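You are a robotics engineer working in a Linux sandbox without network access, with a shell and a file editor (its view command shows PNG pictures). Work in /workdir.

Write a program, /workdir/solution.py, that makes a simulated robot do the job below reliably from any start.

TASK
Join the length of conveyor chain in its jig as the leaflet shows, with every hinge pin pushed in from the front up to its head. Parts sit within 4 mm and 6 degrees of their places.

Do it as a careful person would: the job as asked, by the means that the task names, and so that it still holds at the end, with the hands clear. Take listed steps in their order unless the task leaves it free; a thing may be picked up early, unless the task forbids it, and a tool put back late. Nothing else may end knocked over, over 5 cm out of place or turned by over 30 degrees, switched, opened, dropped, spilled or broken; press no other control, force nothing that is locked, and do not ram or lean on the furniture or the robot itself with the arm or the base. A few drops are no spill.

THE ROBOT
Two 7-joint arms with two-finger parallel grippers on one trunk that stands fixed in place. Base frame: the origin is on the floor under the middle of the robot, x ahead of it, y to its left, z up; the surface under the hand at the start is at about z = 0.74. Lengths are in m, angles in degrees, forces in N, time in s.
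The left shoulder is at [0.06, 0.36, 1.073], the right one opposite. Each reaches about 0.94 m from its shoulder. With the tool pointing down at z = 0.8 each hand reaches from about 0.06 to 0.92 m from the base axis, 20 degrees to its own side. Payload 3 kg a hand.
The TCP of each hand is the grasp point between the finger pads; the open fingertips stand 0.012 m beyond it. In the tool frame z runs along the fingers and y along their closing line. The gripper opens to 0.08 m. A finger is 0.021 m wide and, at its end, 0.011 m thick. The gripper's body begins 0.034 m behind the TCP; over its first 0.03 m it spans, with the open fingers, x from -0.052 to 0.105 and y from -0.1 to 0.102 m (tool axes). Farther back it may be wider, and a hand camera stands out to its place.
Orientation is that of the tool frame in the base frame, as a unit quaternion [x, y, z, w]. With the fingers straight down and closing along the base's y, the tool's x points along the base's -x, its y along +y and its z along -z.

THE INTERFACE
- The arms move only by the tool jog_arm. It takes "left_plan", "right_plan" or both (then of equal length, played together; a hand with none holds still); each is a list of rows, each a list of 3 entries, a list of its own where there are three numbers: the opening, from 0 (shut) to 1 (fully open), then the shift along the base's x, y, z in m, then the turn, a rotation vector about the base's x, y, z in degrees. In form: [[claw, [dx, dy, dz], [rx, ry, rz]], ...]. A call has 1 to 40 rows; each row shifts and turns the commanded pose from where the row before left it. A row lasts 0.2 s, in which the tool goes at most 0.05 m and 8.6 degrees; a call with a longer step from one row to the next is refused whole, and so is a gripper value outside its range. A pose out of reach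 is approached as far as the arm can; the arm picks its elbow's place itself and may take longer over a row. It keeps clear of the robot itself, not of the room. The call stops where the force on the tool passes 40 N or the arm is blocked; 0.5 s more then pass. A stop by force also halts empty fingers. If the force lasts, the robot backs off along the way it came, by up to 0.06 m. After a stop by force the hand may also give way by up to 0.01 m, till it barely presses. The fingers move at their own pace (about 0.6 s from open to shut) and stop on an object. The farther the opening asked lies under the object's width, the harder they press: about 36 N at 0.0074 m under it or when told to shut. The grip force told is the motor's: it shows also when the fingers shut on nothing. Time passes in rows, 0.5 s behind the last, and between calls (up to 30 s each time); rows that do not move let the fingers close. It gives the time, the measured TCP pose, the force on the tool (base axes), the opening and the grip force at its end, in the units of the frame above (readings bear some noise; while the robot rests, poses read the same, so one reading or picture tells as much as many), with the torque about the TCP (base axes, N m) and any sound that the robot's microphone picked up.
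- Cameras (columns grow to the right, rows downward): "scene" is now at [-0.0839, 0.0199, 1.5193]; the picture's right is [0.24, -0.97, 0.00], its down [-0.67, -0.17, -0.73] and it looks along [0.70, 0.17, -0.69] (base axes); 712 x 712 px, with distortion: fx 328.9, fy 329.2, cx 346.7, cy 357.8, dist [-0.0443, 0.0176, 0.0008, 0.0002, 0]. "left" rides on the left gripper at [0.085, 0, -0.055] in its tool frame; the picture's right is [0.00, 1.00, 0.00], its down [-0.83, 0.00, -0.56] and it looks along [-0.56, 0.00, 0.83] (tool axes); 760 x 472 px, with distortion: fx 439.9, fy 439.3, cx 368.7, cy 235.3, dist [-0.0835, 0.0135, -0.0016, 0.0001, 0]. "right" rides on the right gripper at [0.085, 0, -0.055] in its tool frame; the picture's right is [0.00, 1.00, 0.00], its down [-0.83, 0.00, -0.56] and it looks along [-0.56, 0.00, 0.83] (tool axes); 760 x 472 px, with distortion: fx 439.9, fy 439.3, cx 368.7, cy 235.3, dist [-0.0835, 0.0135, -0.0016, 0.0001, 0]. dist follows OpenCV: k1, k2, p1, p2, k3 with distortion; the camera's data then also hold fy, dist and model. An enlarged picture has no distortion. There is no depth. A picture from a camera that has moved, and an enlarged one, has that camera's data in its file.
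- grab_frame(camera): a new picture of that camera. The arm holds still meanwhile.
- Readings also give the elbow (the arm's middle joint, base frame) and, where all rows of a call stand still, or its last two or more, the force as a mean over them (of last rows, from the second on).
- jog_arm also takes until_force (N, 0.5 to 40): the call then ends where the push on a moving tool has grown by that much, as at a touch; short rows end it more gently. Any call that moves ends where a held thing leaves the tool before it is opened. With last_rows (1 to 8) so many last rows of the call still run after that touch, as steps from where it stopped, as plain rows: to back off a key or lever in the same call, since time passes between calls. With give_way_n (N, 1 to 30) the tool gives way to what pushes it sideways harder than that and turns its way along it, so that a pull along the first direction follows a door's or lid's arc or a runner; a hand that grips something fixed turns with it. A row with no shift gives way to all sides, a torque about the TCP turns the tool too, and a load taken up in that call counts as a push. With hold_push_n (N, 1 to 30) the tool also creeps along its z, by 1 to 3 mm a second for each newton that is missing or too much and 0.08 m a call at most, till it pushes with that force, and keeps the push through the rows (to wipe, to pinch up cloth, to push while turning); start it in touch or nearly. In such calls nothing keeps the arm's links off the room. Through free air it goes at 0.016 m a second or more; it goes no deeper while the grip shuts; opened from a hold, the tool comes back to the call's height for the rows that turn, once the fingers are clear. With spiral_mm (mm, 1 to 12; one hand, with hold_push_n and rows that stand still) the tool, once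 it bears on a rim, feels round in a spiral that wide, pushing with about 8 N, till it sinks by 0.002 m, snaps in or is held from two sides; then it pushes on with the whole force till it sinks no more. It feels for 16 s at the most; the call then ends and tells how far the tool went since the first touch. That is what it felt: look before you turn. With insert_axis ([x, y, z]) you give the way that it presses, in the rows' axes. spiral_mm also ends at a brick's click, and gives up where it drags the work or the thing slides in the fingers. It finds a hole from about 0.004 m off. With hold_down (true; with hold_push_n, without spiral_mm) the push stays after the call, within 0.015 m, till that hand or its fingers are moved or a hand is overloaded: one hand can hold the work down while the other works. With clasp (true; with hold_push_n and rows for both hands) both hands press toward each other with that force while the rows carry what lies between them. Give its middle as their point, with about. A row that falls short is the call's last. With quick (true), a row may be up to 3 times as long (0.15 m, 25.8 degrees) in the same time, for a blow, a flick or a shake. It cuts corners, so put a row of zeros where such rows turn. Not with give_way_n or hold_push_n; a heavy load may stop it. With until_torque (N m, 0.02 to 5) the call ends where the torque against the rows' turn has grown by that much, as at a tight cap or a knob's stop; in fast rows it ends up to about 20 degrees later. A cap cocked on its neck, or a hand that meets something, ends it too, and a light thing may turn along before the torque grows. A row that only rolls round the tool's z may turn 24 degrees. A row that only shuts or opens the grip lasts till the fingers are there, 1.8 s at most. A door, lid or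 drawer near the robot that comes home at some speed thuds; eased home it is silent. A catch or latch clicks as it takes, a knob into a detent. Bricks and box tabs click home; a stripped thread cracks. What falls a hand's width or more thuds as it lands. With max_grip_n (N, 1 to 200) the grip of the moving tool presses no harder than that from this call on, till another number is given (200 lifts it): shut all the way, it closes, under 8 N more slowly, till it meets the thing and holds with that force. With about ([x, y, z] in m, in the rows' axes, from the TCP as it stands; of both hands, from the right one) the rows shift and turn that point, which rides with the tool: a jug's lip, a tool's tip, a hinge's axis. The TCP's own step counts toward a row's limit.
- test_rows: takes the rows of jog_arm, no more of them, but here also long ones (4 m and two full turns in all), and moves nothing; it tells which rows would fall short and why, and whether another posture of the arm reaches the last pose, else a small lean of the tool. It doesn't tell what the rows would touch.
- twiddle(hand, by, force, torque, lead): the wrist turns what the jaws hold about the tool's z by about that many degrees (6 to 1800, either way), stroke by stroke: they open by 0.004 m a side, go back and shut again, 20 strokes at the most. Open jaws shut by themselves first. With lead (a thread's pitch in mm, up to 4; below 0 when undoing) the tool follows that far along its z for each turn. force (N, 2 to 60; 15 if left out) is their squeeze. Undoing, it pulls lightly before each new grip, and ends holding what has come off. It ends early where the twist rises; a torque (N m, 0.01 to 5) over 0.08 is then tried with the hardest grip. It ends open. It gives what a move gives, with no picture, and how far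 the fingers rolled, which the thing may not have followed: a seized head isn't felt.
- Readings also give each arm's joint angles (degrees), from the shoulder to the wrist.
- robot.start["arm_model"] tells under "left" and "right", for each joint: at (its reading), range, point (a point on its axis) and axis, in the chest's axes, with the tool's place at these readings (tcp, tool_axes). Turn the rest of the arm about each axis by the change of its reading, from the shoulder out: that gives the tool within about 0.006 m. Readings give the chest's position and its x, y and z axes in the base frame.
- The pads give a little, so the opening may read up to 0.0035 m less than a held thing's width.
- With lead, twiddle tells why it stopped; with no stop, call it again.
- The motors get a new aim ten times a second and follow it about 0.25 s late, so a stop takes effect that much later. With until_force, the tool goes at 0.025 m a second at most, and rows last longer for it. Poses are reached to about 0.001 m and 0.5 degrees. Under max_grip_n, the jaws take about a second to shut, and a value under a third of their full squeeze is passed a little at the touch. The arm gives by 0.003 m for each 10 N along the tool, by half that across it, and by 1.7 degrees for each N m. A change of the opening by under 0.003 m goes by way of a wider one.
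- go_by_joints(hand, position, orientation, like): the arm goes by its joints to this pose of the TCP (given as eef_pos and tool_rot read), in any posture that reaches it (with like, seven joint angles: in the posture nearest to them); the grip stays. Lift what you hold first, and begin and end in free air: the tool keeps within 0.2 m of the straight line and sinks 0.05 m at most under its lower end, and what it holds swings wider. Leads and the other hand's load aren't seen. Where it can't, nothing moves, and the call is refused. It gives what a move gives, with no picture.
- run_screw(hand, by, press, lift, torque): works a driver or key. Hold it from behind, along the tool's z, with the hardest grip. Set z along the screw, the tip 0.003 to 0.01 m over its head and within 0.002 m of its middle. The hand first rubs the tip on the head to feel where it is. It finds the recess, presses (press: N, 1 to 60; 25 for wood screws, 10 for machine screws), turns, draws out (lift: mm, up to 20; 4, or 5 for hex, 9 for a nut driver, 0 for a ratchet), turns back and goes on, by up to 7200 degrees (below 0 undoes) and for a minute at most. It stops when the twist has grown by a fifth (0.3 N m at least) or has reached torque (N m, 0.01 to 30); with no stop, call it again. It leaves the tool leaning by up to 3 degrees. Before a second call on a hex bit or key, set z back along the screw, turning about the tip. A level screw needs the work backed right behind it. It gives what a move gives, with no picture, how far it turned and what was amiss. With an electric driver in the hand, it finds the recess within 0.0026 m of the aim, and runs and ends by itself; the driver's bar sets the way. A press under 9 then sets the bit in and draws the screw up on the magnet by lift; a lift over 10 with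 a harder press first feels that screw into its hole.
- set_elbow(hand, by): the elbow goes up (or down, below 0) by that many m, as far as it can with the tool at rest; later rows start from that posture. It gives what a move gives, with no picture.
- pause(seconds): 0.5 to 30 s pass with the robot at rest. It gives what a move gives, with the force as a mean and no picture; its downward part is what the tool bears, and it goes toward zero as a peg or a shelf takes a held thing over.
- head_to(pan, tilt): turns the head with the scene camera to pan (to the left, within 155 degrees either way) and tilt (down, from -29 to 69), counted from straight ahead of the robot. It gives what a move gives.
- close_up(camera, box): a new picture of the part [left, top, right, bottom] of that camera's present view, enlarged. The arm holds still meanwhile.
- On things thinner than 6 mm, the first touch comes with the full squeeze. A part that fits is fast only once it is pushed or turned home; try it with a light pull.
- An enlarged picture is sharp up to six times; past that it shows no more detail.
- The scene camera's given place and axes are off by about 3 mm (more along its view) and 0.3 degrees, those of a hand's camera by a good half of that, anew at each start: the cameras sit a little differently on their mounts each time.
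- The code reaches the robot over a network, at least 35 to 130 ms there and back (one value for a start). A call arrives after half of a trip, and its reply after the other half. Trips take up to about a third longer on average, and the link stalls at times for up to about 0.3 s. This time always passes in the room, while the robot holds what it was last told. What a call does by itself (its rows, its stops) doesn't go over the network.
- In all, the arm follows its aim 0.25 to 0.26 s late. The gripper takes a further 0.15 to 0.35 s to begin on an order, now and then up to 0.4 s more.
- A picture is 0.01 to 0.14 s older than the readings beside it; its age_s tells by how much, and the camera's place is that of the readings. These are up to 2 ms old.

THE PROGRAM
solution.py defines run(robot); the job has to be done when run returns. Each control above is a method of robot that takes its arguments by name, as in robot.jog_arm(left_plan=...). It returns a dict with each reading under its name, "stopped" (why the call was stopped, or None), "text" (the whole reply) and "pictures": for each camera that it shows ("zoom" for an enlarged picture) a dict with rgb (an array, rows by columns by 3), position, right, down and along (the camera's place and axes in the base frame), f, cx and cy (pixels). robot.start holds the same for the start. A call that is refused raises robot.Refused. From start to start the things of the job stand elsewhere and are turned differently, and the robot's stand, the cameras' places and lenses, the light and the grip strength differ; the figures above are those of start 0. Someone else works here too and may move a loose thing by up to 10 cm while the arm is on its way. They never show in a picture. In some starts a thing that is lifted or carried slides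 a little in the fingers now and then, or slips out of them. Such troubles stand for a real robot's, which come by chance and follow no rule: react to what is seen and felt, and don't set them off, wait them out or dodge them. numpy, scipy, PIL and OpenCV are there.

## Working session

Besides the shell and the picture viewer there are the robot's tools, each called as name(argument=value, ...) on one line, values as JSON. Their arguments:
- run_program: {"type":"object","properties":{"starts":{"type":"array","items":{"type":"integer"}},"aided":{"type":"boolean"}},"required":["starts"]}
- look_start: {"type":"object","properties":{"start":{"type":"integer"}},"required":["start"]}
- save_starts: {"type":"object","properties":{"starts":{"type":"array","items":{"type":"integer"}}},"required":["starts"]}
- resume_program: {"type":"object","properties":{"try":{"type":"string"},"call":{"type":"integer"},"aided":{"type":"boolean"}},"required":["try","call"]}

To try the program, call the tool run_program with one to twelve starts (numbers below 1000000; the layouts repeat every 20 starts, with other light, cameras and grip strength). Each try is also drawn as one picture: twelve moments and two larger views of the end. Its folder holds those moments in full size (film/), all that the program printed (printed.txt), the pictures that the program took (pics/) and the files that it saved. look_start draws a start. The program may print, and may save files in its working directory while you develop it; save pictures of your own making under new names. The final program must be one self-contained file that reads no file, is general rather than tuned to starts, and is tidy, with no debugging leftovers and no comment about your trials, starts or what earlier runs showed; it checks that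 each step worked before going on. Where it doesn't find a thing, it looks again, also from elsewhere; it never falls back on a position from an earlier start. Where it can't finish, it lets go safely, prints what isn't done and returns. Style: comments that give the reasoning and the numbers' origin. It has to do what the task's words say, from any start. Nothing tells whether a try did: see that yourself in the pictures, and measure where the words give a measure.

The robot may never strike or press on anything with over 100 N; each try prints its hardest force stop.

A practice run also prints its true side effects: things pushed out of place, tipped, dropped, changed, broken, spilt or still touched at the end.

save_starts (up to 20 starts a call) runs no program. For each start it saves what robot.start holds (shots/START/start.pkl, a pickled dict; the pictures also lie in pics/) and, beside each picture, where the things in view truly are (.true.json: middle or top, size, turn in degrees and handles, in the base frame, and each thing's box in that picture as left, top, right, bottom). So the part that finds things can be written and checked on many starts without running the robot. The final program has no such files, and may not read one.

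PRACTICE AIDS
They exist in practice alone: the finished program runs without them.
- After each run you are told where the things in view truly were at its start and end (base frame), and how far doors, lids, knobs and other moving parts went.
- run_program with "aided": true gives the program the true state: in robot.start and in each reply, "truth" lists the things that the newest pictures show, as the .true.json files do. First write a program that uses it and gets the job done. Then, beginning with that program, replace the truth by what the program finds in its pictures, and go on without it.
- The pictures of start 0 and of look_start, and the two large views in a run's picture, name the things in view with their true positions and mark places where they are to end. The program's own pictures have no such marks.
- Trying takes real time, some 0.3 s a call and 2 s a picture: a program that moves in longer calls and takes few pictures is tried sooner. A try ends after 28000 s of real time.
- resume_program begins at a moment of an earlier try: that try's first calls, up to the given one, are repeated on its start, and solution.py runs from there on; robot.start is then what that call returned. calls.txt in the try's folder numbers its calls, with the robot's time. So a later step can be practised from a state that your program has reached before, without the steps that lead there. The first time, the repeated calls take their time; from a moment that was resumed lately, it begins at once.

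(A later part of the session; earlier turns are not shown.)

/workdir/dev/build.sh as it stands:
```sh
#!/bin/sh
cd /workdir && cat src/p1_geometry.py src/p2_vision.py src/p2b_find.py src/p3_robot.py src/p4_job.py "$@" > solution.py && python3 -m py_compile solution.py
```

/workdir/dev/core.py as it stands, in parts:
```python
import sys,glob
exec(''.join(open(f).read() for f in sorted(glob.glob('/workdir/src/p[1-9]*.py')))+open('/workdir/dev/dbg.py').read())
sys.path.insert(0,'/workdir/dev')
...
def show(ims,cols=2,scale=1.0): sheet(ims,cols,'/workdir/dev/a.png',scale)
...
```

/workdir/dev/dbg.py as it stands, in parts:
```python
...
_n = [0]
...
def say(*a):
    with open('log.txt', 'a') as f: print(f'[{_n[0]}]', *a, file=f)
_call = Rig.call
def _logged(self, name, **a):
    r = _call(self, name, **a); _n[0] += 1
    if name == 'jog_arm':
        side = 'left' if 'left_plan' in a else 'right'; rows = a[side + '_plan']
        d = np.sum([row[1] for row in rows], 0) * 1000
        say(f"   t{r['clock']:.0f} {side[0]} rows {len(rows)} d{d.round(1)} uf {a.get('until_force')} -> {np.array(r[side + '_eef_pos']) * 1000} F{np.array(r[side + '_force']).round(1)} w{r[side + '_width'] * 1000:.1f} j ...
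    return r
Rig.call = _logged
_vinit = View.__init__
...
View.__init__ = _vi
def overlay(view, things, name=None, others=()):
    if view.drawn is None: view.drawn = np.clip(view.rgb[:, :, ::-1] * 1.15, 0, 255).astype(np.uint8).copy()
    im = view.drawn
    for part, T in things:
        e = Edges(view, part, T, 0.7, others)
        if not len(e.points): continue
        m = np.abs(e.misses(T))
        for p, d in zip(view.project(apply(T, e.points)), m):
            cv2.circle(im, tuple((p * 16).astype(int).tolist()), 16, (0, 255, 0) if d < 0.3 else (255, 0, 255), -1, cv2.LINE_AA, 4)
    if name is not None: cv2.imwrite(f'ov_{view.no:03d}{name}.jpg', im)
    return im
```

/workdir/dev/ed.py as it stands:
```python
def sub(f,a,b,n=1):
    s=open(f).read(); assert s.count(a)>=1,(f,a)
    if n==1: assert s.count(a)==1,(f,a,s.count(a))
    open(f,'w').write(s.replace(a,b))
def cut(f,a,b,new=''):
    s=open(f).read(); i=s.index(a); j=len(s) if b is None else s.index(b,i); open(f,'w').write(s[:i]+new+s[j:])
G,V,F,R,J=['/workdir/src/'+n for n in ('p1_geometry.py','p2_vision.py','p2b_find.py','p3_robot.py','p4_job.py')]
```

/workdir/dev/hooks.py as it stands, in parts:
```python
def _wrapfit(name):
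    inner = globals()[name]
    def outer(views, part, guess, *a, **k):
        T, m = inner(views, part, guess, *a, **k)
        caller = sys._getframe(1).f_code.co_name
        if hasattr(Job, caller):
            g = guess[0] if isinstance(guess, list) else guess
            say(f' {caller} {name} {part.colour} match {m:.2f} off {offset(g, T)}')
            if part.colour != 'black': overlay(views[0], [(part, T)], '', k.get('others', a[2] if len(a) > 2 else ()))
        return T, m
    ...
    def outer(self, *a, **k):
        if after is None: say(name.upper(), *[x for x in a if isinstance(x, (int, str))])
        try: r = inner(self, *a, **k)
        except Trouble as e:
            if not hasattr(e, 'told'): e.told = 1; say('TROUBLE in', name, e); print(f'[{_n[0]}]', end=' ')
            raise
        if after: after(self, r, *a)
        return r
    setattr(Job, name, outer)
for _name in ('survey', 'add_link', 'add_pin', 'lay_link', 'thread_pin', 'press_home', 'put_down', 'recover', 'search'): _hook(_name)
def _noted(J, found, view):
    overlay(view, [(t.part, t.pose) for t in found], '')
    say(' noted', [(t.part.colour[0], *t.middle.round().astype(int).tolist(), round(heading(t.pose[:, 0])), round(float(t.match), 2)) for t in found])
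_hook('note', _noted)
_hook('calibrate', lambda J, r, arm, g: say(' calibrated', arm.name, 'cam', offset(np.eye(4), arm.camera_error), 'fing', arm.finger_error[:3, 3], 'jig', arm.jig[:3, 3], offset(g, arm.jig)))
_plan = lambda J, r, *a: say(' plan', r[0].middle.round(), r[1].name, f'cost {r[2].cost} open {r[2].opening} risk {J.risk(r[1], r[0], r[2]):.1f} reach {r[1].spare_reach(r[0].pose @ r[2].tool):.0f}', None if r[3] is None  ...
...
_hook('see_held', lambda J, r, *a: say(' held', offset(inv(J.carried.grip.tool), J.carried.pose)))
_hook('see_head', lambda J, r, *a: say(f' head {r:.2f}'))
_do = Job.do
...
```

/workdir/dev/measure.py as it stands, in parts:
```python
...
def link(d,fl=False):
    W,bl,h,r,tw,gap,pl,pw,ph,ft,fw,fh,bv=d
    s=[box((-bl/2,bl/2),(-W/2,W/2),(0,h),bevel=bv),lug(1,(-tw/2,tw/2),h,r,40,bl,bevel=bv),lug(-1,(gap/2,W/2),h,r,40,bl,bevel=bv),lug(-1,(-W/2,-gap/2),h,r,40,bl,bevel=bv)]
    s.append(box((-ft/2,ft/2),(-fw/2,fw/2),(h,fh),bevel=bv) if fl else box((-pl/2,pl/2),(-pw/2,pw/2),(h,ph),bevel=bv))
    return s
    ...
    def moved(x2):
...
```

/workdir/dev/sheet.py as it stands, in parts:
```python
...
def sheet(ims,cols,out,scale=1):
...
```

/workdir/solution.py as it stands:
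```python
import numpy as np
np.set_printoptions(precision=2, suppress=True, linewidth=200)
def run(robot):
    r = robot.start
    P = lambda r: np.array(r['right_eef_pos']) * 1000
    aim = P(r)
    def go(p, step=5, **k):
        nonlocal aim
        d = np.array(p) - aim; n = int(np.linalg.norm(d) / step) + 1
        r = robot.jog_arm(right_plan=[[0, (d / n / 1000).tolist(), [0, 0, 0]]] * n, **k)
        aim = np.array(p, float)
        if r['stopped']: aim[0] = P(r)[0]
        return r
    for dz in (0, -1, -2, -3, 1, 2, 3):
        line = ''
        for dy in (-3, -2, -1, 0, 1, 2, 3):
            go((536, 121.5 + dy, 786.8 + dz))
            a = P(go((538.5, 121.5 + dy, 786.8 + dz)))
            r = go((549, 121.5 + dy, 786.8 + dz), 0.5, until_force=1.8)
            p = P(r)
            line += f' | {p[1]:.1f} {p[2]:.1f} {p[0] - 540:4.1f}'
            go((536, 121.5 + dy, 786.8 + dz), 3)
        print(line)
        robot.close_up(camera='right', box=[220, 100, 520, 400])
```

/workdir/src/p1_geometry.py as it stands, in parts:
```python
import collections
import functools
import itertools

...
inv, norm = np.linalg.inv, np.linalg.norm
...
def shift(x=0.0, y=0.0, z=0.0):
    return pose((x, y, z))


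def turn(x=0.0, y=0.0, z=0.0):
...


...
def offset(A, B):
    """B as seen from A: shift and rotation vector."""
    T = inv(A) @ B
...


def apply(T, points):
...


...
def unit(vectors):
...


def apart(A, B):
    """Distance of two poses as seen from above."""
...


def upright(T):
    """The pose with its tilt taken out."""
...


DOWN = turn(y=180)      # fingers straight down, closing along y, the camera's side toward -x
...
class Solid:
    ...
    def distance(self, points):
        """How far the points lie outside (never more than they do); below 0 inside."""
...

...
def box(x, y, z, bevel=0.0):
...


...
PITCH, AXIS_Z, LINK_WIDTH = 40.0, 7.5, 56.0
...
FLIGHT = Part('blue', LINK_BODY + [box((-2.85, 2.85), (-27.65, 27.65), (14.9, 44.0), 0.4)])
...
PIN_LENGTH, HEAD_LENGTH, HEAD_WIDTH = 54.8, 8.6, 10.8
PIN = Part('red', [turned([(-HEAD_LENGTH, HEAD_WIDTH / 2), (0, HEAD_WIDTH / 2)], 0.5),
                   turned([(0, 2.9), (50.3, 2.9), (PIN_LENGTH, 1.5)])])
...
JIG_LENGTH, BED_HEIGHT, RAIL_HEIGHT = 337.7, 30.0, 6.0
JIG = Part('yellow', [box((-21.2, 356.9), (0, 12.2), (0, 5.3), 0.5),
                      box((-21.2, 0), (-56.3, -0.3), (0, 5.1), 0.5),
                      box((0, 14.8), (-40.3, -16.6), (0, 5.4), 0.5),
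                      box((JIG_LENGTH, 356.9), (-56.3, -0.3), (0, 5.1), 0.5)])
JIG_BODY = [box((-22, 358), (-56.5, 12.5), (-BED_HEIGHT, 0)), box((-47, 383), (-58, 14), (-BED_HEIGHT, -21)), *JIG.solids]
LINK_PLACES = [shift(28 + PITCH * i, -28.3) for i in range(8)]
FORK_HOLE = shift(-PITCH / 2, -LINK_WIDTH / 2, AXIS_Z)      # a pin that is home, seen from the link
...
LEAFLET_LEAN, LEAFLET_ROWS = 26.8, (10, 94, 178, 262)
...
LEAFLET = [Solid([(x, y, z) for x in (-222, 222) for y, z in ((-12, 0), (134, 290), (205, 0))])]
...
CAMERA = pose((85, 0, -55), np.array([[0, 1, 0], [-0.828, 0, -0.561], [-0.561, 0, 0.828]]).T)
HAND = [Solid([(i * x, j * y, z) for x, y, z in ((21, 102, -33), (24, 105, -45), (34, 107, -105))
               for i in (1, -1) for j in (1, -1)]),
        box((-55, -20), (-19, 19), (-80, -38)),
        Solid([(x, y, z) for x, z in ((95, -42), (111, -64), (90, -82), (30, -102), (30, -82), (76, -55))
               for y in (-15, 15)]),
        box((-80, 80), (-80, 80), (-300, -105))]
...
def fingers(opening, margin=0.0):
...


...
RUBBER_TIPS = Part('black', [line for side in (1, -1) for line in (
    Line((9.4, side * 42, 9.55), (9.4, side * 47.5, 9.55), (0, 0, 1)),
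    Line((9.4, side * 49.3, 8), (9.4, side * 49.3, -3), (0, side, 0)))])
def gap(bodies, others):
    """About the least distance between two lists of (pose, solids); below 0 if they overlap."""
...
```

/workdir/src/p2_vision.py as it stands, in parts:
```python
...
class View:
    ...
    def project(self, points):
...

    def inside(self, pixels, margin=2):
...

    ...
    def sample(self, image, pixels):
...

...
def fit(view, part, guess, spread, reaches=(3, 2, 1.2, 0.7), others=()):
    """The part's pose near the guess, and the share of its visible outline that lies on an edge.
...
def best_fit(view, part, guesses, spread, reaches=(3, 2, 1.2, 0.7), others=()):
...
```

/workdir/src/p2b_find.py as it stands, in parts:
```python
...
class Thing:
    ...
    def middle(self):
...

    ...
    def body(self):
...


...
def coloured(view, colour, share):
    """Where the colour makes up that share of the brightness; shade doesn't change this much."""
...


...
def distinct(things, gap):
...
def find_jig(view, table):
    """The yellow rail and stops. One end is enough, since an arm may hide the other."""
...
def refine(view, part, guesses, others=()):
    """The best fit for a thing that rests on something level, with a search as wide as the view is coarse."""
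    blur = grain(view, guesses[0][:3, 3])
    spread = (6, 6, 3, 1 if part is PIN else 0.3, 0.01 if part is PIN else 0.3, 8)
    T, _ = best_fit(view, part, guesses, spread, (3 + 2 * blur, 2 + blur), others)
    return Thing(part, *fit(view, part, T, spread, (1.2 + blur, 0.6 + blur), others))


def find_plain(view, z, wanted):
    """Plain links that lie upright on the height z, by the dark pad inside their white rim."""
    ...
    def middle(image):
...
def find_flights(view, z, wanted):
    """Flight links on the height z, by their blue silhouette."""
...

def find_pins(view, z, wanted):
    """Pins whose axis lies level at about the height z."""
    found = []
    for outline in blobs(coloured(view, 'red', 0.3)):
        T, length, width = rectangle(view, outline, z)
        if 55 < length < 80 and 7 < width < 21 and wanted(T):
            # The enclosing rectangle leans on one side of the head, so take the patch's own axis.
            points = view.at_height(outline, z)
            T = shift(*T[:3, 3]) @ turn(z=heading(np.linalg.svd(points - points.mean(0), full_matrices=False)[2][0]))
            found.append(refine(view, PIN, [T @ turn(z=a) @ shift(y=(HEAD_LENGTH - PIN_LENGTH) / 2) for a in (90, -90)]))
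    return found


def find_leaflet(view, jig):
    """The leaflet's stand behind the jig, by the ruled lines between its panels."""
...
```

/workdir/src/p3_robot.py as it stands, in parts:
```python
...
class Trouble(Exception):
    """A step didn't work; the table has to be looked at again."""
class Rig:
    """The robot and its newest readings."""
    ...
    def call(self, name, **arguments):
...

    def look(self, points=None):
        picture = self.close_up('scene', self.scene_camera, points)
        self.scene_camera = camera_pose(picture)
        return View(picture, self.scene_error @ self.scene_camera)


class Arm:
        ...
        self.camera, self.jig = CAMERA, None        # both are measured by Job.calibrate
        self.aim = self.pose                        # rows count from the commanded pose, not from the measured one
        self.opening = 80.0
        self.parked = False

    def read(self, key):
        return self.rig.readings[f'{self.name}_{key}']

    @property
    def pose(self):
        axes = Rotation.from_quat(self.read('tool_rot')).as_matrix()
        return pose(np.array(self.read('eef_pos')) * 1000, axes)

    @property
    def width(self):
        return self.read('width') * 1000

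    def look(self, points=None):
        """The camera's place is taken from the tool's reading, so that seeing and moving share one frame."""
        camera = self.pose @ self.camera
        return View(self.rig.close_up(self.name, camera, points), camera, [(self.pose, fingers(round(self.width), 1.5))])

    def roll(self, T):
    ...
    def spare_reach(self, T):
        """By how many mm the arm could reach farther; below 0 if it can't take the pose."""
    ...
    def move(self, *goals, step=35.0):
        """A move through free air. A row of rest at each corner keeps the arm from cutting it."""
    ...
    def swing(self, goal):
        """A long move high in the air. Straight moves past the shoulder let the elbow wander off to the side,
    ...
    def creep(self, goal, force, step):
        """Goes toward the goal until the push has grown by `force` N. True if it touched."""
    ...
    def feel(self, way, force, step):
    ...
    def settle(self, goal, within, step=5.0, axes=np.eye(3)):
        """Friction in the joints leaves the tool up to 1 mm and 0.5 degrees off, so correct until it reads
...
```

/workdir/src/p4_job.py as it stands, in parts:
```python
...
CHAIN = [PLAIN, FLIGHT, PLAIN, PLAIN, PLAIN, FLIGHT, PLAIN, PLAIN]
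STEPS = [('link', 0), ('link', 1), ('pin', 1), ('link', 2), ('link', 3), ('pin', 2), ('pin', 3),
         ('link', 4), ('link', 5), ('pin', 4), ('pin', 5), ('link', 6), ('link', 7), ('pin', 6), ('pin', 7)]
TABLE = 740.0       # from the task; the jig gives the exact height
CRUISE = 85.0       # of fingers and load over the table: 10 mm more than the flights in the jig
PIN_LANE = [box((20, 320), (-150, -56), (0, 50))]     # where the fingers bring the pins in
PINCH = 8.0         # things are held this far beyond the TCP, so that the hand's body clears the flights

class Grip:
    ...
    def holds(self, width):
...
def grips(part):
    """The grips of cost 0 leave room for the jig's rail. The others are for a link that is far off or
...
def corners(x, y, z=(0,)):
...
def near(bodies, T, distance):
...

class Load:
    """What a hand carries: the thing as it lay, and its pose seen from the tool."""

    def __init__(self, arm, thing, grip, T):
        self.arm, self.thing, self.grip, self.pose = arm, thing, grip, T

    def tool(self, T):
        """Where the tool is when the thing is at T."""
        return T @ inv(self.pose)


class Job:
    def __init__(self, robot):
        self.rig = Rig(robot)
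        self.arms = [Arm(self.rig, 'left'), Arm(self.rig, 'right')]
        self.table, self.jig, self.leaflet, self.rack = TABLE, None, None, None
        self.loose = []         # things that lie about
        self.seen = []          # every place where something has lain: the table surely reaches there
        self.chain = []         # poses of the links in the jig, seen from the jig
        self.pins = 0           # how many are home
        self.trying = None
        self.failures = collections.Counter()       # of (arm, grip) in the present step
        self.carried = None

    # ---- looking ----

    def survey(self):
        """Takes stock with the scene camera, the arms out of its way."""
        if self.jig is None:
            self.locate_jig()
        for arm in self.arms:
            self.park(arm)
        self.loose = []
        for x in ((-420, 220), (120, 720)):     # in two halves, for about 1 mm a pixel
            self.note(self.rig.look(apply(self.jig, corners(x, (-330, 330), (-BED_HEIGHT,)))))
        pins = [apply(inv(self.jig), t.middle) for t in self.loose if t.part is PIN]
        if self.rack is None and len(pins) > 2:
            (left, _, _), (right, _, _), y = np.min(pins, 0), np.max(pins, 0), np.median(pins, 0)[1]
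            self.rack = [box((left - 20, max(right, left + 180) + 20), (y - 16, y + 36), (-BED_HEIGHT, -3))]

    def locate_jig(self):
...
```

```bash
cd /workdir && python3 - <<'E'
exec(open('/workdir/dev/ed.py').read())
cut(J,"class Load:",None,'''class Load:
    """What a hand carries: the thing as it lay, and its pose seen from the tool."""

    def __init__(self, arm, thing, grip, T):
        self.arm, self.thing, self.grip, self.pose = arm, thing, grip, T

    def tool(self, T):
        """Where the tool is when the thing is at T."""
        return T @ inv(self.pose)


class Job:
    def __init__(self, robot):
        self.rig = Rig(robot)
        self.arms = [Arm(self.rig, 'left'), Arm(self.rig, 'right')]
        self.table, self.jig, self.leaflet, self.rack = TABLE, None, None, None
        self.loose = []         # things that lie about
        self.seen = []          # every place where something has lain: the table surely reaches there
        self.chain = []         # poses of the links in the jig, seen from the jig
        self.pinned = set()     # joints whose pin is home
        self.attempts = []      # (arm, grip, place) of each pick that was begun and hasn't worked
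        self.carried = None

    # ---- looking ----

    def survey(self):
        """Takes stock with the scene camera, the arms out of its way."""
        if self.jig is None:
            self.locate_jig()
        for arm in self.arms:
            self.park(arm)
        self.loose = []
        for x in ((-420, 220), (120, 720)):     # in two halves, for about 1 mm a pixel
            self.note(self.rig.look(apply(self.jig, corners(x, (-330, 330), (-BED_HEIGHT,)))), self.jig)
        pins = [apply(inv(self.jig), t.middle) for t in self.loose if t.part is PIN]
        if self.rack is None and len(pins) > 2:
            (left, _, _), (right, _, _), y = np.min(pins, 0), np.max(pins, 0), np.median(pins, 0)[1]
            self.rack = [box((left - 20, max(right, left + 180) + 20), (y - 16, y + 36), (-BED_HEIGHT, -3))]

    def locate_jig(self):
        """Finds the jig with the scene camera and measures it with a hand's. The difference, up to 10 mm, is
        the scene camera's error, which is then taken out of all its pictures."""
        for arm in self.arms:
            self.park(arm)
        pan, tilt = self.rig.robot.start['head pan, tilt']
        for turned_by in (0, 25, -25):
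            self.rig.call('head_to', pan=pan + turned_by, tilt=tilt)
            seen = find_jig(self.rig.look(), self.table)
            if seen is not None:
                seen = find_jig(self.rig.look(apply(seen, corners((-80, 420), (-120, 80)))), self.table)
            if seen is not None:
                break
        else:
            raise Trouble('the jig is not in sight')
        seen = upright(seen)
        self.leaflet = find_leaflet(self.rig.look(apply(seen, corners((-220, 560), (100, 480), (-BED_HEIGHT, 260)))), seen)
        arm = max(self.arms, key=lambda arm: arm.spare_reach(seen @ DOWN))
        self.calibrate(arm, seen)
        self.rig.scene_error = arm.jig @ inv(seen)
        self.jig, self.leaflet = arm.jig, self.rig.scene_error @ self.leaflet
        self.table = self.jig[2, 3] - BED_HEIGHT

    def calibrate(self, arm, guess):
        """One picture of the jig from above. The fingertips in it show how the camera really sits on the hand,
        and with that it gives the jig in this arm's own readings; each is 1 to 2 mm off what is told."""
        arm.opening = 80.0
        for x, y in ((0, -25), (-70, -25), (70, -25), (0, 30), (0, -80)):       # black tips need a light ground
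            self.look_down(guess @ shift(JIG_LENGTH / 2 + x, y, 270), [arm])
            view = arm.look()
            blockers, view.blockers = view.blockers, []
            tips, match = fit(view, RUBBER_TIPS, arm.pose, (5, 5, 5, 0.2, 0.05, 0.2), (5, 3, 1.5, 0.7))
            if match > 0.75:
                arm.camera = inv(tips) @ view.pose
                view.pose, view.blockers = arm.pose @ arm.camera, blockers
                jig, match = fit(view, JIG, guess, (10, 10, 5, 0.1, 0.1, 1), (14, 8, 4, 2, 1), self.chain_bodies(guess))
                if match > 0.6:
                    arm.jig = self.levelled(jig, shift(JIG_LENGTH / 2))
                    return
        raise Trouble(f'the {arm.name} camera does not show the fingers and the jig as it should')

    @staticmethod
    def levelled(jig, place):
        """The jig's pose kept at that place on it, but without the tilt, which one view doesn't show well."""
        return upright(jig @ place) @ inv(place)

    def see_jig(self, arm, view, place, others=()):
        """The arm's readings err by a millimetre from place to place, so the rail is measured again nearby."""
        jig, match = fit(view, JIG, arm.jig, (0.7, 2, 1.2, 0.05, 0.05, 0.3), (4, 2.5, 1.2, 0.7),
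                         [*self.chain_bodies(arm.jig), *others])
        if match > 0.5:
            arm.jig = self.levelled(jig, place)

    def look_down(self, camera, arms):
        """Brings the camera of one of these arms to that place, looking straight down. Gives the arm."""
        tools = [camera @ turn(z=spin) @ DOWN @ turn(y=34) @ shift(*-CAMERA[:3, 3]) for spin in (90, 0, 180, -90)]
        ways = [(arm.parked, i, arm, T) for arm in arms for i, T in enumerate(tools)
                if arm.spare_reach(T) > 10 and gap([(T, HAND)], [(self.leaflet, LEAFLET)]) > 10]
        if not ways:
            raise Trouble('no hand reaches over the place to look at')
        _, _, arm, T = min(ways, key=lambda way: way[:2])
        self.travel(arm, T)
        return arm

    def ground(self, point):
        """What is under that point: 'bed', 'rack' or 'table'."""
        x, y, _ = apply(inv(self.jig), point)
        if -20 < x < 357 and -60 < y < 14:
            return 'bed'
        return 'rack' if self.rack and self.rack[0].distance(np.array([x, y, -15])) < 0 else 'table'

    def in_chain(self, thing):
        """Whether it is one of the links that are laid."""
        return any(thing.part is part and apart(self.jig @ T, thing.pose) < 22 for T, part in zip(self.chain, CHAIN))

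    def note(self, view, jig):
        """Enters the links and pins that the view shows, in place of what was known there. Gives them."""
        def on(*grounds):
            return lambda T: apart(T, jig @ shift(JIG_LENGTH / 2)) < 650 and self.ground(T[:3, 3]) in grounds

        links, pins, bed = [], [], jig[2, 3]
        for z, ground in ((bed - BED_HEIGHT, 'table'), (bed, 'bed')):
            links += find_plain(view, z, on(ground)) + find_flights(view, z, on(ground))
            pins += find_pins(view, z + HEAD_WIDTH / 2, PIN_DROOP, on(ground)) if self.rack else []
        pins += find_pins(view, bed + RACK_PINS, 0, on('rack') if self.rack else on('table'))
        found = distinct([t for t in links if t.match > 0.42 and not self.in_chain(t)], 30)
        found += distinct([t for t in pins if t.match > 0.5], 8)
        found = [t for t in found if view.inside(view.project(apply(t.pose, t.part.points))).all()]
        self.loose = found + [old for old in self.loose if not any(
            new.part is old.part and norm((new.middle - old.middle)[:2]) < (15 if old.part is PIN else 40) for new in found)]
        self.seen += [t.middle[:2] for t in found]
        return found

    def search(self, part):
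        """Looks over the table with the hands' cameras, for a thing that the scene camera doesn't show."""
        for x, y in itertools.product((170, -100, 420, -330), (-100, 60)):
            with contextlib.suppress(Trouble):
                arm = self.look_down(self.jig @ shift(x, y, 300), self.arms)
                if any(t.part is part for t in self.note(arm.look(), self.jig)):
                    return

    # ---- getting about ----

    def chain_bodies(self, jig):
        return [(jig @ T, part.solids) for T, part in zip(self.chain, CHAIN)]

    def obstacles(self, arm, but=None):
        jig = self.jig if arm.jig is None else arm.jig
        bodies = [(jig, JIG_BODY), (self.leaflet, LEAFLET)] + self.chain_bodies(jig)
        return bodies + [t.body for t in self.loose if t is not but] + ([(jig, self.rack)] if self.rack else [])

    def room(self, T, opening, bodies):
        """How far the hand at that pose stays from the bodies and from the table."""
        solids = HAND + fingers(opening)
        lowest = min(apply(T, s.points)[:, 2].min() for s in solids)
        return min(lowest - self.table, gap([(T, solids)], near(bodies, T, 170)))

    def travel(self, arm, goal):
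        """Up, across and down to the goal. The other arm makes way first."""
        for other in self.arms:
            if other is not arm:
                self.park(other)
        if arm.parked:
            arm.swing(self.gate(arm, goal))
        start, end = self.aloft(arm, arm.aim), self.aloft(arm, goal)
        if apart(start, end) > 25 or norm(offset(start, end)[3:]) > 15:
            arm.move(start, self.before_leaflet(start), self.before_leaflet(end), end, goal)
        else:
            arm.move(*([start, end] if apart(arm.aim, goal) > 3 else []), goal)

    def aloft(self, arm, T):
        """The pose raised so that the hand and its load pass over everything on the table."""
        points = [solid.points for solid in HAND + fingers(80)]
        if self.carried and self.carried.arm is arm:
            points.append(apply(self.carried.pose, self.carried.thing.part.points))
        return shift(z=max(0, self.table + CRUISE - apply(T, np.concatenate(points))[:, 2].min())) @ T

    def before_leaflet(self, T):
        """The pose drawn back so that the hand, which sweeps 150 mm round the TCP, can turn before the leaning sheet."""
        if self.leaflet is None:
            return T
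        _, y, z = apply(inv(self.leaflet), T[:3, 3])
        limit = min(z + 30, 265) * np.tan(np.radians(LEAFLET_LEAN)) - 175
        return shift(*self.leaflet[:3, 1] * min(0, limit - y)) @ T

    def gate(self, arm, T):
        """Toward that pose at shoulder height, over the leaflet's top: where the arm swings in and out."""
        way = (T[:3, 3] - arm.shoulder) * [1, 1, 0]
        return pose(arm.shoulder + unit(way) * np.clip(norm(way), 420, 540), T[:3, :3])

    def park(self, arm):
        """Out to the side and up, clear of the table, the scene camera and the other arm."""
        if not arm.parked:
            if arm.aim[2, 3] < self.table + 280:
                start = self.aloft(arm, arm.aim)
                arm.move(start, self.before_leaflet(start), self.gate(arm, start), step=45)
            angle = self.rig.robot.start['head pan, tilt'][0] + 55 * arm.side
            arm.swing(shift(*arm.shoulder) @ turn(z=angle) @ shift(420) @ DOWN)
            arm.parked = True

    # ---- picking up and putting down ----

    def risk(self, arm, thing, grip, T=None, more=()):
        """0 if the arm can well take or leave the thing at T (where it lies, if left out) with that grip;
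        it grows as the hand comes closer than 3 mm to something, and is infinite where there is no way."""
        T = thing.pose if T is None else T
        if arm.spare_reach(T @ grip.tool) < 6:
            return np.inf
        others = [body for body in self.obstacles(arm, thing) if thing.part is not PIN or body[1] is not self.rack]
        room = self.room(T @ grip.tool, grip.opening, [*others, *more])
        failures = sum(a is arm and g is grip and apart(place, T) < 12 for a, g, place in self.attempts)
        return np.inf if room < -6 else 2 * max(0, 3 - room) ** 2 + 10 * failures

    def inspect(self, arm, thing, grip):
        """Looks at the thing from over its grip. Gives it as it lies now; it may have been moved."""
        arm.opening = grip.opening
        self.travel(arm, self.aloft(arm, shift(z=55) @ thing.pose @ grip.tool))
        self.loose = [t for t in self.loose if t is not thing]
        found = [t for t in self.note(arm.look(), arm.jig) if t.part is thing.part and norm(t.middle - thing.middle) < 25]
        if not found:
            self.attempts.append((arm, grip, thing.pose))
            raise Trouble('a part is no longer where it was')
        return min(found, key=lambda t: norm(t.middle - thing.middle))

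    def take(self, things, plan):
        """Picks up one of the things, as plan(things) says once the hand's camera has seen it from there."""
        thing, arm, grip, spot = plan(things)
        for _ in range(4):
            if arm.jig is None:
                self.calibrate(arm, self.jig)
            looker, thing = arm, self.inspect(arm, thing, grip)
            thing, arm, grip, spot = plan([thing])
            tool = thing.pose @ grip.tool
            if arm is looker and apart(arm.aim, tool) < 25 and norm(offset(arm.aim, tool)[3:]) < 15:
                break
        else:
            raise Trouble('the part cannot be made out')
        self.attempts.append((arm, grip, thing.pose))
        arm.opening = grip.opening
        self.travel(arm, shift(z=arm.aim[2, 3] - tool[2, 3]) @ tool)
        touched = arm.creep(shift(z=12) @ tool, 4, 5) or arm.settle(tool, 1.0, 3)
        if touched and arm.pose[2, 3] > tool[2, 3] + 2:
            raise Trouble('the hand met something on the way down')
        if not grip.holds(arm.grip(0)):
            arm.grip(grip.opening)
            raise Trouble('the fingers did not close on the part as they should')
        self.attempts.pop()
        self.loose.remove(thing)
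        held = inv(arm.pose) @ thing.pose
        held[1, 3] = inv(grip.tool)[1, 3]       # closing has centred it
        self.carried = Load(arm, thing, grip, held)
        return spot

    def see_held(self, view):
        """Measures how the carried thing sits in the fingers. It can slide and tip between the pads only."""
        load = self.carried
        arm, part = load.arm, load.thing.part
        if not load.grip.holds(arm.width):
            raise Trouble('the part has slipped out of the fingers')
        across = np.abs(load.pose[1, :3])       # the closing line, in the thing's axes
        spread = np.r_[3 - 2 * across, 0.7 + 5 * across]
        if part is PIN:
            spread[4] = 0.01
        T, match = fit(view, part, arm.pose @ load.pose, spread)
        if match < 0.75:
            pivot = arm.pose @ shift(z=PINCH)
            slips = itertools.product((-6, 0, 6), (-5, 0, 5), (-24, -12, 0, 12, 24))
            guesses = [pivot @ shift(x, 0, z) @ turn(y=tip) @ inv(pivot) @ arm.pose @ load.pose for x, z, tip in slips]
            T, match = fit(view, part, best_fit(view, part, [T] + guesses, spread, (4, 2, 1))[0], spread)
        if match < 0.5:
            raise Trouble('the carried part is not to be made out')
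        load.pose = inv(arm.pose) @ T
        return T

    def put_down(self, T):
        """Sets the carried thing down at T, by touch."""
        load = self.carried
        self.travel(load.arm, shift(z=25) @ load.tool(T))
        if not load.arm.creep(shift(z=6) @ load.tool(T), 2, 3):
            load.arm.feel((0, 0, -12), 2, 0.7)
        self.let_go()
        self.loose.append(Thing(load.thing.part, T))

    def let_go(self):
        self.carried.arm.grip(self.carried.grip.opening)
        self.carried = None

    def handy(self, thing, slot, T=None, more=()):
        """Whether an arm can take the link (at T) straight to that slot."""
        return any(self.can_lay(arm, grip, slot) and arm.spare_reach((thing.pose if T is None else T) @ grip.tool) > 15
                   and self.risk(arm, thing, grip, T, more) == 0
                   for arm in self.arms for grip in grips(thing.part) if not grip.cost)

    def free_spot(self, arm, thing, grip, slot):
        """A near place on the table for the link that is in nobody's way and from where it can go into its slot."""
        points = np.array(self.seen + [p[:2] for p in apply(self.jig, corners((-40, 380), (-90, 40)))])
        table = ConvexHull(points).equations
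        spots = [self.jig @ shift(x, y, -BED_HEIGHT) for x in range(-300, 600, 25) for y in range(-250, 200, 25)]
        spots = [T for T in spots if (table @ [*T[:2, 3], 1]).max() < 5 and apart(T, thing.pose) > 30]
        others = self.obstacles(arm, thing) + [(self.jig, PIN_LANE)] * (thing.part is FLIGHT)
        for spot in sorted(spots, key=lambda T: apart(T, thing.pose) + apart(T, self.jig @ LINK_PLACES[slot]) / 2):
            if gap([(spot, thing.part.solids)], near(others, spot, 80)) > 25:
                turns = [spot @ turn(z=angle) for angle in range(0, 360, 30)]
                for T in sorted(turns, key=lambda T: norm(offset(T, thing.pose)[3:])):
                    if self.risk(arm, thing, grip, T) < 1 and self.handy(thing, slot, T):
                        return T
        return None

    def fetch(self, part):
        if not any(t.part is part for t in self.loose):
            self.survey()
        if not any(t.part is part for t in self.loose):
            self.search(part)
        things = [t for t in self.loose if t.part is part]
        if not things:
            raise Trouble('the part is nowhere to be seen')
        return things

    def clear_way(self, lane):
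        """Puts loose links aside that lie in the lane, a list of (pose, solids)."""
        for _ in range(3):
            blocking = [t for t in self.loose if t.part is not PIN and gap([t.body], lane) < 5]
            if blocking:
                self.take_link(blocking, min(len(self.chain), len(CHAIN) - 1), aside=True)

    # ---- links ----

    def can_lay(self, arm, grip, slot):
        return all(arm.spare_reach(self.jig @ LINK_PLACES[slot] @ shift(x) @ grip.tool) > 12 for x in (0, 20))

    def plan_link(self, things, slot, aside=False):
        """The best of these links to take, with arm, grip and the spot to put it first (None: straight into the jig)."""
        flights = [(self.jig @ T, part.solids) for T, part in zip(LINK_PLACES, CHAIN) if part is FLIGHT]
        options = []
        for thing in things:
            # First go the links that the flights will hem in once they stand in the jig, or that lie in the pins' way.
            usable = [(arm, grip) for arm in self.arms for grip in grips(thing.part) if arm.spare_reach(thing.pose @ grip.tool) > 6]
            hemmed = not self.handy(thing, slot, more=flights) and self.handy(thing, slot)
            urgency = 4 * hemmed + 4 * (thing.part is FLIGHT and gap([thing.body], [(self.jig, PIN_LANE)]) < 0)
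            if not any(self.risk(arm, thing, grip, more=flights) < 2 for arm, grip in usable):
                urgency = 20
            for arm, grip in usable:
                direct = not aside and not grip.cost and self.can_lay(arm, grip, slot)
                cost = (0 if direct else max(grip.cost, 9)) + 1.5 * arm.parked - urgency
                options.append((cost - min(arm.spare_reach(thing.pose @ grip.tool), 50) / 25, thing, arm, grip, direct))
        best, least = None, np.inf
        for cost, thing, arm, grip, direct in sorted(options, key=lambda option: option[0]):
            if cost < least and (cost := cost + self.risk(arm, thing, grip)) < least:
                spot = None if direct else self.free_spot(arm, thing, grip, slot)
                if direct or spot is not None:
                    best, least = (thing, arm, grip, spot), cost
        if best is None:
            raise Trouble('no link can be taken')
        return best

    def take_link(self, things, slot, aside=False):
        """Takes one of the links for that slot. False if it had to be (or was to be) put aside instead."""
        spot = self.take(things, lambda things: self.plan_link(things, slot, aside))
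        if spot is not None:
            self.put_down(spot)
        return spot is None

    def add_link(self, slot):
        self.clear_way([(self.jig @ LINK_PLACES[slot], LINK_LANE)])
        things = self.fetch(CHAIN[slot])
        for _ in range(4):
            if self.take_link(things, slot):
                break
            things = self.loose[-1:]
        else:
            raise Trouble('the link could not be brought within reach')
        arm = self.carried.arm
        if not any(self.lay_link(slot) for _ in range(3)):
            raise Trouble('the link does not go into its place')
        self.let_go()
        arm.move(shift(z=60) @ arm.aim)
        view = arm.look(apply(arm.jig @ LINK_PLACES[slot], corners((-70, 70), (-45, 50), (0, 20))))
        T = self.see_link(arm, view, slot)
        if T is None:
            raise Trouble('the link does not lie in its place')
        self.chain.append(T)

    def lay_link(self, slot):
        """The fork has only 0.5 mm of play on the tongue, less than the arm can aim. So the link is set
        against the rail, as its neighbour is, and slid home along it."""
        load, place = self.carried, LINK_PLACES[slot]
        arm, thing = load.arm, load.thing
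        if slot:        # never farther from its neighbour than the pin can draw it
            place = shift(min(0, self.chain[-1][0, 3] + PITCH + 0.3 - place[0, 3])) @ place
        # The last link comes in with its tongue raised over the right stop, turned about the fork's hole.
        raised = FORK_HOLE @ turn(y=-8 if slot == len(CHAIN) - 1 else 0) @ inv(FORK_HOLE)
        self.travel(arm, load.tool(arm.jig @ place @ shift(19, -2.5, 22) @ raised))
        view = arm.look()
        self.see_jig(arm, view, place, [(self.see_held(view), thing.part.solids)])
        held, goal = load.pose, arm.jig @ place
        along, back = goal[:3, 0], goal[:3, 1]
        # The fingers must stay above the rail, and the hand above the flights.
        if self.room(goal @ inv(held), round(arm.width), [(arm.jig, JIG.solids), *self.chain_bodies(arm.jig)[:-1]]) < -0.5:
            raise Trouble('the link sits badly in the fingers')

        def where():
            return offset(goal, arm.pose @ held @ inv(raised))

        def slide():
            arm.feel(-along * where()[0] + back * 0.3, 7, 1.5)
            return where()[0] < 2

        if arm.settle(goal @ shift(19, -2.5, 1.8) @ raised @ inv(held), 1.2, 3) or not arm.feel(back * 5, 2, 0.5):
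            return False
        arm.feel(back * 0.4, 7, 0.5)
        if not slide():
            # The neighbour is off the rail. Press on it from farther in front and wipe back till the fork drops on.
            arm.creep(shift(*along * 1.5 - back * 2) @ arm.aim, 7, 1)
            arm.feel(-along * 4, 3, 0.5)
            arm.feel(-along * 1.2 + back * 2.3, 15, 0.25)
            if not slide():
                arm.move(shift(*along * (19 - where()[0]) - back * 2) @ arm.aim, step=5)
                return False
        if slot == len(CHAIN) - 1:
            level = arm.aim @ held @ inv(raised) @ inv(held)
            raised = np.eye(4)
            arm.creep(shift(*-back * 0.3) @ level, 8, 0.5)
        for _ in range(3):
            if abs(where()[0]) > 0.5:
                arm.feel(-along * where()[0] * 0.8, 5, 0.5)
        arm.feel((0, 0, -4.5), 2, 0.5)
        return True

    def see_link(self, arm, view, slot, others=()):
        """Where the link of that slot lies, seen from the jig; None if it isn't in its place."""
        chain, place = self.chain_bodies(arm.jig), LINK_PLACES[slot]
        T, match = best_fit(view, CHAIN[slot], [arm.jig @ place @ shift(x) for x in (0, -2.5, 2.5)],
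                            (3, 2, 1, 0.7, 0.7, 2), others=[*chain[:slot], *chain[slot + 1:], *others])
        error = offset(arm.jig @ place, T)
        if match < 0.42 or np.any(np.abs(error) > (3.5, 2.5, 2, 3, 3, 3)):
            return None
        return place @ shift(*error[:2])

    # ---- pins ----

    def hole(self, jig, joint):
        return jig @ self.chain[joint] @ FORK_HOLE

    def pin_way(self, joint, grip):
        return [self.hole(self.jig, joint) @ shift(y=y) @ grip.tool for y in (-62, -40, -20, 0)]

    def plan_pin(self, things, joint):
        """The pin, arm and grip to take. Stray pins go first; the rack is emptied from the left."""
        options = []
        for arm, grip in itertools.product(self.arms, grips(PIN)):
            reach = min(arm.spare_reach(T) for T in self.pin_way(joint, grip))
            for thing in things if reach > 8 else ():
                cost = grip.cost + 1.5 * arm.parked + apply(inv(self.jig), thing.middle)[0] / 200
                cost -= min(reach, arm.spare_reach(thing.pose @ grip.tool), 40) / 10 + 30 * (self.ground(thing.middle) != 'rack')
                options.append((cost + self.risk(arm, thing, grip), thing, arm, grip))
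        if min((option[0] for option in options), default=np.inf) == np.inf:
            raise Trouble('no pin can be taken')
        return *min(options, key=lambda option: option[0])[1:], None

    def add_pin(self, joint, retry):
        """A second pin must never be driven at the first, so after a mishap the hole is looked at first."""
        if not retry or self.see_head(joint) is None:
            self.clear_way([(T, HAND + fingers(17)) for T in self.pin_way(joint, grips(PIN)[0])])
            self.take(self.fetch(PIN), lambda things: self.plan_pin(things, joint))
            load = self.carried
            depth = self.thread_pin(joint)
            self.let_go()
            self.press_pin(load.arm, load.grip, joint, depth, 7)
        self.seat_pin(joint)

    def thread_pin(self, joint):
        """Pushes the carried pin in as far as it goes in the fingers. Gives how far its head then stands off."""
        arm = self.carried.arm
        self.travel(arm, self.carried.tool(self.hole(arm.jig, joint) @ shift(0, 3, 52)))
        view = arm.look(apply(self.hole(arm.jig, joint), corners((-62, 62), (-15, 70), (0, 55))))
        pin = [(self.see_held(view), PIN.solids)]
        self.see_jig(arm, view, LINK_PLACES[joint], pin)
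        for slot in (joint - 1, joint):
            if (T := self.see_link(arm, view, slot, pin)) is None:
                raise Trouble(f'link {slot + 1} is not in its place')
            self.chain[slot] = T
        held, hole = self.carried.pose, self.hole(arm.jig, joint)

        def tool(depth, across=0.0, up=0.0):
            return hole @ shift(across, depth, up) @ inv(held)

        def depth():
            return offset(hole, arm.pose @ held)[1]

        bodies = [(arm.jig, JIG_BODY), *self.chain_bodies(arm.jig)]
        deepest = next((d for d in (2, -8, -16, -24) if gap([(tool(d), HAND)], bodies) > 0), None)
        if deepest is None:
            raise Trouble('the pin sits badly in the fingers')
        start = -PIN_LENGTH - 3
        arm.move(tool(start - 3, 0, 52), tool(start - 3, 0, 25))
        try:
            # The pointed tip finds the hole from 2 mm off. Taps of 2.5 N don't tip the pin in the fingers,
            # and its height is what one picture shows least well.
            for spot in ((0, 0), (0, -2.2), (0, 2.2), (-2.2, 0), (2.2, 0), (0, -4.4), (0, 4.4)):
                if arm.settle(tool(start, *spot), 0.6, 5, hole[:3, [0, 2]].T):
                    raise Trouble('the hand met something in front of the jig')
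                arm.creep(tool(start + 10, *spot), 2.5, 1.0)
                if depth() > -PIN_LENGTH + 2.7:
                    arm.creep(tool(deepest, *spot), 6, 1.55)
                # Held up at the tongue: the pin drags the loose fork to and fro till the holes meet.
                for drag in (-1.8, 1.8):
                    if -PIN_LENGTH + 10 < depth() < -28:
                        arm.creep(tool(depth() - 2, spot[0] + drag, spot[1]), 8, 1.0)
                        arm.creep(tool(deepest, spot[0] + drag / 2, spot[1]), 6, 1.55)
                if depth() > -28:
                    return depth()
                arm.move(tool(start, *spot), step=5)
            raise Trouble('the pin does not go into its hole')
        except Trouble:     # lifting a pin that is partly in would lift the chain
            arm.move(shift(*hole[:3, 1] * (start - 3 - depth())) @ arm.aim, step=5)
            raise

    def press_pin(self, arm, grip, joint, depth, force):
        """Pushes on the head with the shut fingertips."""
        hole = self.hole(arm.jig, joint)
        behind = hole @ shift(y=min(depth, 0) - HEAD_LENGTH - 4) @ grip.tool
        if norm(offset(arm.aim, behind)[:3]) < 25:
            arm.move(behind, step=8)
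        else:
            self.travel(arm, shift(z=15) @ behind)
            if arm.creep(behind, 4, 3):
                raise Trouble('the hand met something in front of the jig')
        arm.grip(0)
        arm.feel(hole[:3, 1] * (10 - min(depth, 0)), force, 1.0)
        arm.move(shift(*hole[:3, 1] * -6) @ arm.aim, step=8)

    def seat_pin(self, joint):
        """Looks at the head, and presses harder as long as it stands off the link."""
        self.pinned.discard(joint)
        for force in (10, 18, 28, None):
            depth = self.see_head(joint)
            if depth is None:
                raise Trouble('the pin is not in its hole')
            if depth > -0.8:
                self.pinned.add(joint)
                return
            ways = [(arm, grip) for grip in grips(PIN) for arm in sorted(self.arms, key=lambda arm: arm.parked)
                    if arm.jig is not None and min(arm.spare_reach(T) for T in self.pin_way(joint, grip)) > 8]
            if force and ways:
                self.press_pin(*ways[0], joint, depth, force)
        raise Trouble('the pin does not go home')

    def look_at_chain(self, place):
        """A picture from straight over the links' front faces, where a gap under a pin's head shows."""
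        arm = self.look_down(self.jig @ shift(place[0, 3], -LINK_WIDTH, 175), [a for a in self.arms if a.jig is not None])
        view = arm.look(apply(arm.jig @ place, corners((-75, 55), (-100, 48), (0, 10))))
        self.see_jig(arm, view, place)
        return arm, view

    def see_head(self, joint):
        """How far the head of the pin in that joint stands off the link (below 0); None if there is no pin."""
        arm, view = self.look_at_chain(LINK_PLACES[joint] @ shift(-PITCH / 2))
        T = self.see_link(arm, view, joint)
        if T is None:
            raise Trouble(f'link {joint + 1} is not in its place')
        self.chain[joint] = T
        hole, ys = self.hole(arm.jig, joint), np.arange(-1.5, -66, -0.5)
        red = view.sample(coloured(view, 'red', 0.25).astype(np.float32), view.project(apply(hole, corners((0,), ys)))) > 0.5
        if red[:10].mean() < 0.5:
            return None
        guess = hole @ shift(y=ys[red][-1] + HEAD_LENGTH)
        T, match = fit(view, PIN, guess, (1, 3, 0.3, 0.3, 0.01, 0.5), others=self.chain_bodies(arm.jig))
        return offset(hole, T if match > 0.4 else guess)[1]

    # ---- the whole ----

    def put_away(self):
        """Leaves what a hand still holds in a safe place."""
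        load = self.carried
        if load and load.arm.width > load.grip.widths[0]:
            spot = None if load.thing.part is PIN else self.free_spot(load.arm, load.thing, load.grip, len(self.chain))
            self.put_down(load.thing.pose if spot is None else spot)
        self.carried = None

    def recover(self):
        """After a mishap: empties the hand, checks the links that no pin holds yet and takes stock again."""
        self.put_away()
        for slot in range(max(self.pinned, default=-1) + 1, len(self.chain)):
            T = self.see_link(*self.look_at_chain(LINK_PLACES[slot]), slot)
            if T is None:
                del self.chain[slot:]
                break
            self.chain[slot] = T
        self.survey()

    def undone(self):
        return [(kind, n) for kind, n in STEPS if (n >= len(self.chain) if kind == 'link' else n not in self.pinned)]

    def do(self):
        failures, shaken = collections.Counter(), True
        while max(failures.values(), default=0) < 8:
            step = (self.undone() or [('check', 0)])[0]
            try:
                if shaken:
                    self.recover()
                    step, shaken = (self.undone() or [step])[0], False
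                for arm in self.arms:
                    if arm.twisted:
                        self.park(arm)
                if step[0] == 'link':
                    self.add_link(step[1])
                elif step[0] == 'pin':
                    self.add_pin(step[1], failures[step] > 0)
                else:
                    for joint in sorted(self.pinned, reverse=True):
                        self.seat_pin(joint)
                    break
            except Trouble as trouble:
                print(f'{name(step)}: {trouble}')
                failures[step] += 1
                shaken = True

    def leave(self):
        with contextlib.suppress(Trouble):
            self.put_away()
        if self.carried:
            self.let_go()
        for arm in self.arms:
            with contextlib.suppress(Trouble):
                self.park(arm)
        left = self.undone()
        print('Not done: ' + ', '.join(map(name, left)) if left else 'The chain is joined and every pin is home.')


def name(step):
    kind, number = step
    return {'link': f'link {number + 1}', 'pin': f'pin {number}', 'check': 'last look'}[kind]


def run(robot):
    job = Job(robot)
    try:
        job.do()
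    finally:
        job.leave()
''')
sub(J,"PINCH = 8.0 ","LINK_LANE = [box((-20, 50), (-40, 40), (0, 40))]      # where they bring a link in, seen from its place\nRACK_PINS = -7.0    # the pins' axes in their rack, from the height of the jig's bed\nPIN_DROOP = 2.8     # a pin on the table rests on its head and its tip\nPINCH = 8.0 ")
sub(G,"import collections\n","import collections\nimport contextlib\n")
sub(R,'''    def look(self, points=None):
        """The camera''','''    @property
    def twisted(self):
        """Whether the elbow has wandered far to the side."""
        return abs(self.read('joint angles')[2]) > 55

    def look(self, points=None):
        """The camera''')
sub(F,'''def find_pins(view, z, wanted):
    """Pins whose axis lies level at about the height z."""''','''def find_pins(view, z, droop, wanted):
    """Pins whose head's middle is at the height z, with the tip that many degrees lower."""''')
sub(F,"""            found.append(refine(view, PIN, [T @ turn(z=a) @ shift(y=(HEAD_LENGTH - PIN_LENGTH) / 2) for a in (90, -90)]))""",
"""            heads = [T @ turn(z=angle) @ shift(y=(HEAD_LENGTH - PIN_LENGTH) / 2) for angle in (90, -90)]
            found.append(refine(view, PIN, [head @ turn(x=-droop) for head in heads]))""")
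sub(F,"spread = (6, 6, 3, 1 if part is PIN else 0.3, 0.01 if part is PIN else 0.3, 8)","spread = (6, 6, 0.15, 0.15, 0.01, 8) if part is PIN else (6, 6, 1.5, 0.3, 0.3, 8)")
h='/workdir/dev/hooks.py'
sub(h,"def outer(views, part, guess, *a, **k):\n        T, m = inner(views,","def outer(view, part, guess, *a, **k):\n        T, m = inner(view,")
sub(h,"overlay(views[0],","overlay(view,")
sub(h,"'thread_pin', 'press_home',","'thread_pin', 'press_pin', 'seat_pin',")
sub(h,"def _noted(J, found, view):","def _noted(J, found, view, jig):")
sub(h,"offset(np.eye(4), arm.camera_error), 'fing', arm.finger_error[:3, 3],","offset(CAMERA, arm.camera),")
sub(h,"say(f' head {r:.2f}')","say(' head', r if r is None else round(r, 2))")
sub(h,"J.pins)","len(J.pinned), 't', round(J.rig.readings['clock']))")
d='/workdir/dev/dbg.py'
sub(d,"    return r\nRig.call","""    if name == 'go_by_joints':
        side = a['hand']; say(f"   t{r['clock']:.0f} {side[0]} SWING -> {np.array(r[side + '_eef_pos']) * 1000} j{np.round(r[side + '_joint angles']).astype(int).tolist()} like {np.round(a['like']).astype(int).tolist()}", r['stopped'] or '')
    return r
Rig.call""")
sub(d,"    r = _call(self, name, **a); _n[0] += 1","    try: r = _call(self, name, **a)\n    except Trouble as e: say('REFUSED', e); raise\n    _n[0] += 1")
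E
dev/build.sh dev/dbg.py dev/hooks.py && python3 -m pyflakes solution.py 2>/dev/null | head; wc solution.py; python3 dev/t_plan.py 0 1 12 2>&1 | tail -5
```

```text
 1474  9503 73959 solution.py
0 L245 L350 pl L261 L284 pl1.2 pl1.2 L326 L140 pr pr [l c0.0 r93 [140, 77]>35] L85 [l c12.0 r163 [-81, 30]>35] L188 pr pr 1.7
1 L306 L200 pr R254 L89 pr!3 pr L200 L284 pr!3 pr L222 [l c12.0 r51 [125, 82]>50] L28 pr!3 pr 1.4
12 R365 R68 pr R125 R14 pr pr [r c12.0 r158 [19, 82]>94] R95 R227 pr pr [r c12.0 r211 [132, 80]>43] R243 [r c25.0 r19 [-211, 154]>81] R24 pr!2 pr 2.9
```

run_program(starts=[1])

```text
start 1: the program ran to its end; ended at 1037 s after 592 calls; force stops 0; side effects: none; picture: runs/012_start1/film.png
truly, at the start (base frame, m): plain link middle [0.522, 0.209, 0.748], turned -101.0 degrees; flight link middle [0.649, 0.275, 0.762], turned 83.0 degrees; plain link middle [0.768, 0.372, 0.748], turned -43.0 degrees; plain link middle [0.645, 0.471, 0.748], turned -160.0 degrees; plain link middle [0.54, 0.047, 0.748], turned 39.0 degrees; flight link middle [0.568, 0.331, 0.762], turned 2.0 degrees; plain link middle [0.515, -0.069, 0.748], turned -62.0 degrees; plain link middle [0.743, 0.043, 0.748], turned 126.0 degrees; hinge pin middle [0.752, -0.161, 0.763], turned -90.0 degrees; hinge pin middle [0.752, -0.191, 0.763], turned -90.0 degrees; hinge pin middle [0.752, -0.219, 0.763], turned -90.0 degrees; hinge pin middle [0.752, -0.251, 0.763], turned -90.0 degrees; hinge pin middle [0.752, -0.279, 0.763], turned -90.0 degrees; hinge pin middle [0.752, -0.311, 0.763], turned -90.0 degrees; hinge pin middle [0.752, -0.339, 0.763], turned -90.0 degrees
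truly, at the end (base frame, m): plain link middle [0.522, 0.209, 0.748], turned -101.0 degrees; flight link middle [0.738, 0.148, 0.762], turned -120.0 degrees; plain link middle [0.768, 0.372, 0.748], turned -43.0 degrees; plain link middle [0.539, -0.006, 0.748], turned -105.0 degrees; plain link middle [0.537, -0.102, 0.748], turned 30.0 degrees; flight link middle [0.739, -0.053, 0.762], turned -90.0 degrees; plain link middle [0.759, 0.182, 0.748], turned -121.0 degrees; plain link middle [0.743, 0.043, 0.748], turned 126.0 degrees; hinge pin middle [0.752, -0.191, 0.763], turned -90.0 degrees; hinge pin middle [0.752, -0.219, 0.763], turned -90.0 degrees; hinge pin middle [0.752, -0.251, 0.763], turned -90.0 degrees; hinge pin middle [0.752, -0.279, 0.763], turned -90.0 degrees; hinge pin middle [0.752, -0.311, 0.763], turned -90.0 degrees; hinge pin middle [0.752, -0.339, 0.763], turned -90.0 degrees
[58] link 1: the link does not go into its place
[100] link 1: the link does not go into its place
[209] pin 1: link 2 is not in its place
[230] link 1: a part is no longer where it was
[276] link 1: the link does not go into its place
[325] link 1: the link does not go into its place
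[401] pin 1: link 2 is not in its place
[412] pin 1: link 2 is not in its place
[443] link 2: the part cannot be made out
[458] link 2: the left arm stopped: stopped in row 12 (left hand): the held thing left the tool; the commanded pose is now the measured one
[490] pin 1: link 2 is not in its place
[562] link 1: the link does not go into its place
[578] link 1: the left arm stopped: stopped in row 6 (left hand): the held thing left the tool; the commanded pose is now the measured one
[590] link 1: the left arm stopped: stopped in row 7 (left hand): the held thing left the tool; the commanded pose is now the measured one
links 0 pins 0 t 1032
Not done: link 1, link 2, pin 1, link 3, link 4, pin 2, pin 3, link 5, link 6, pin 4, pin 5, link 7, link 8, pin 6, pin 7
```

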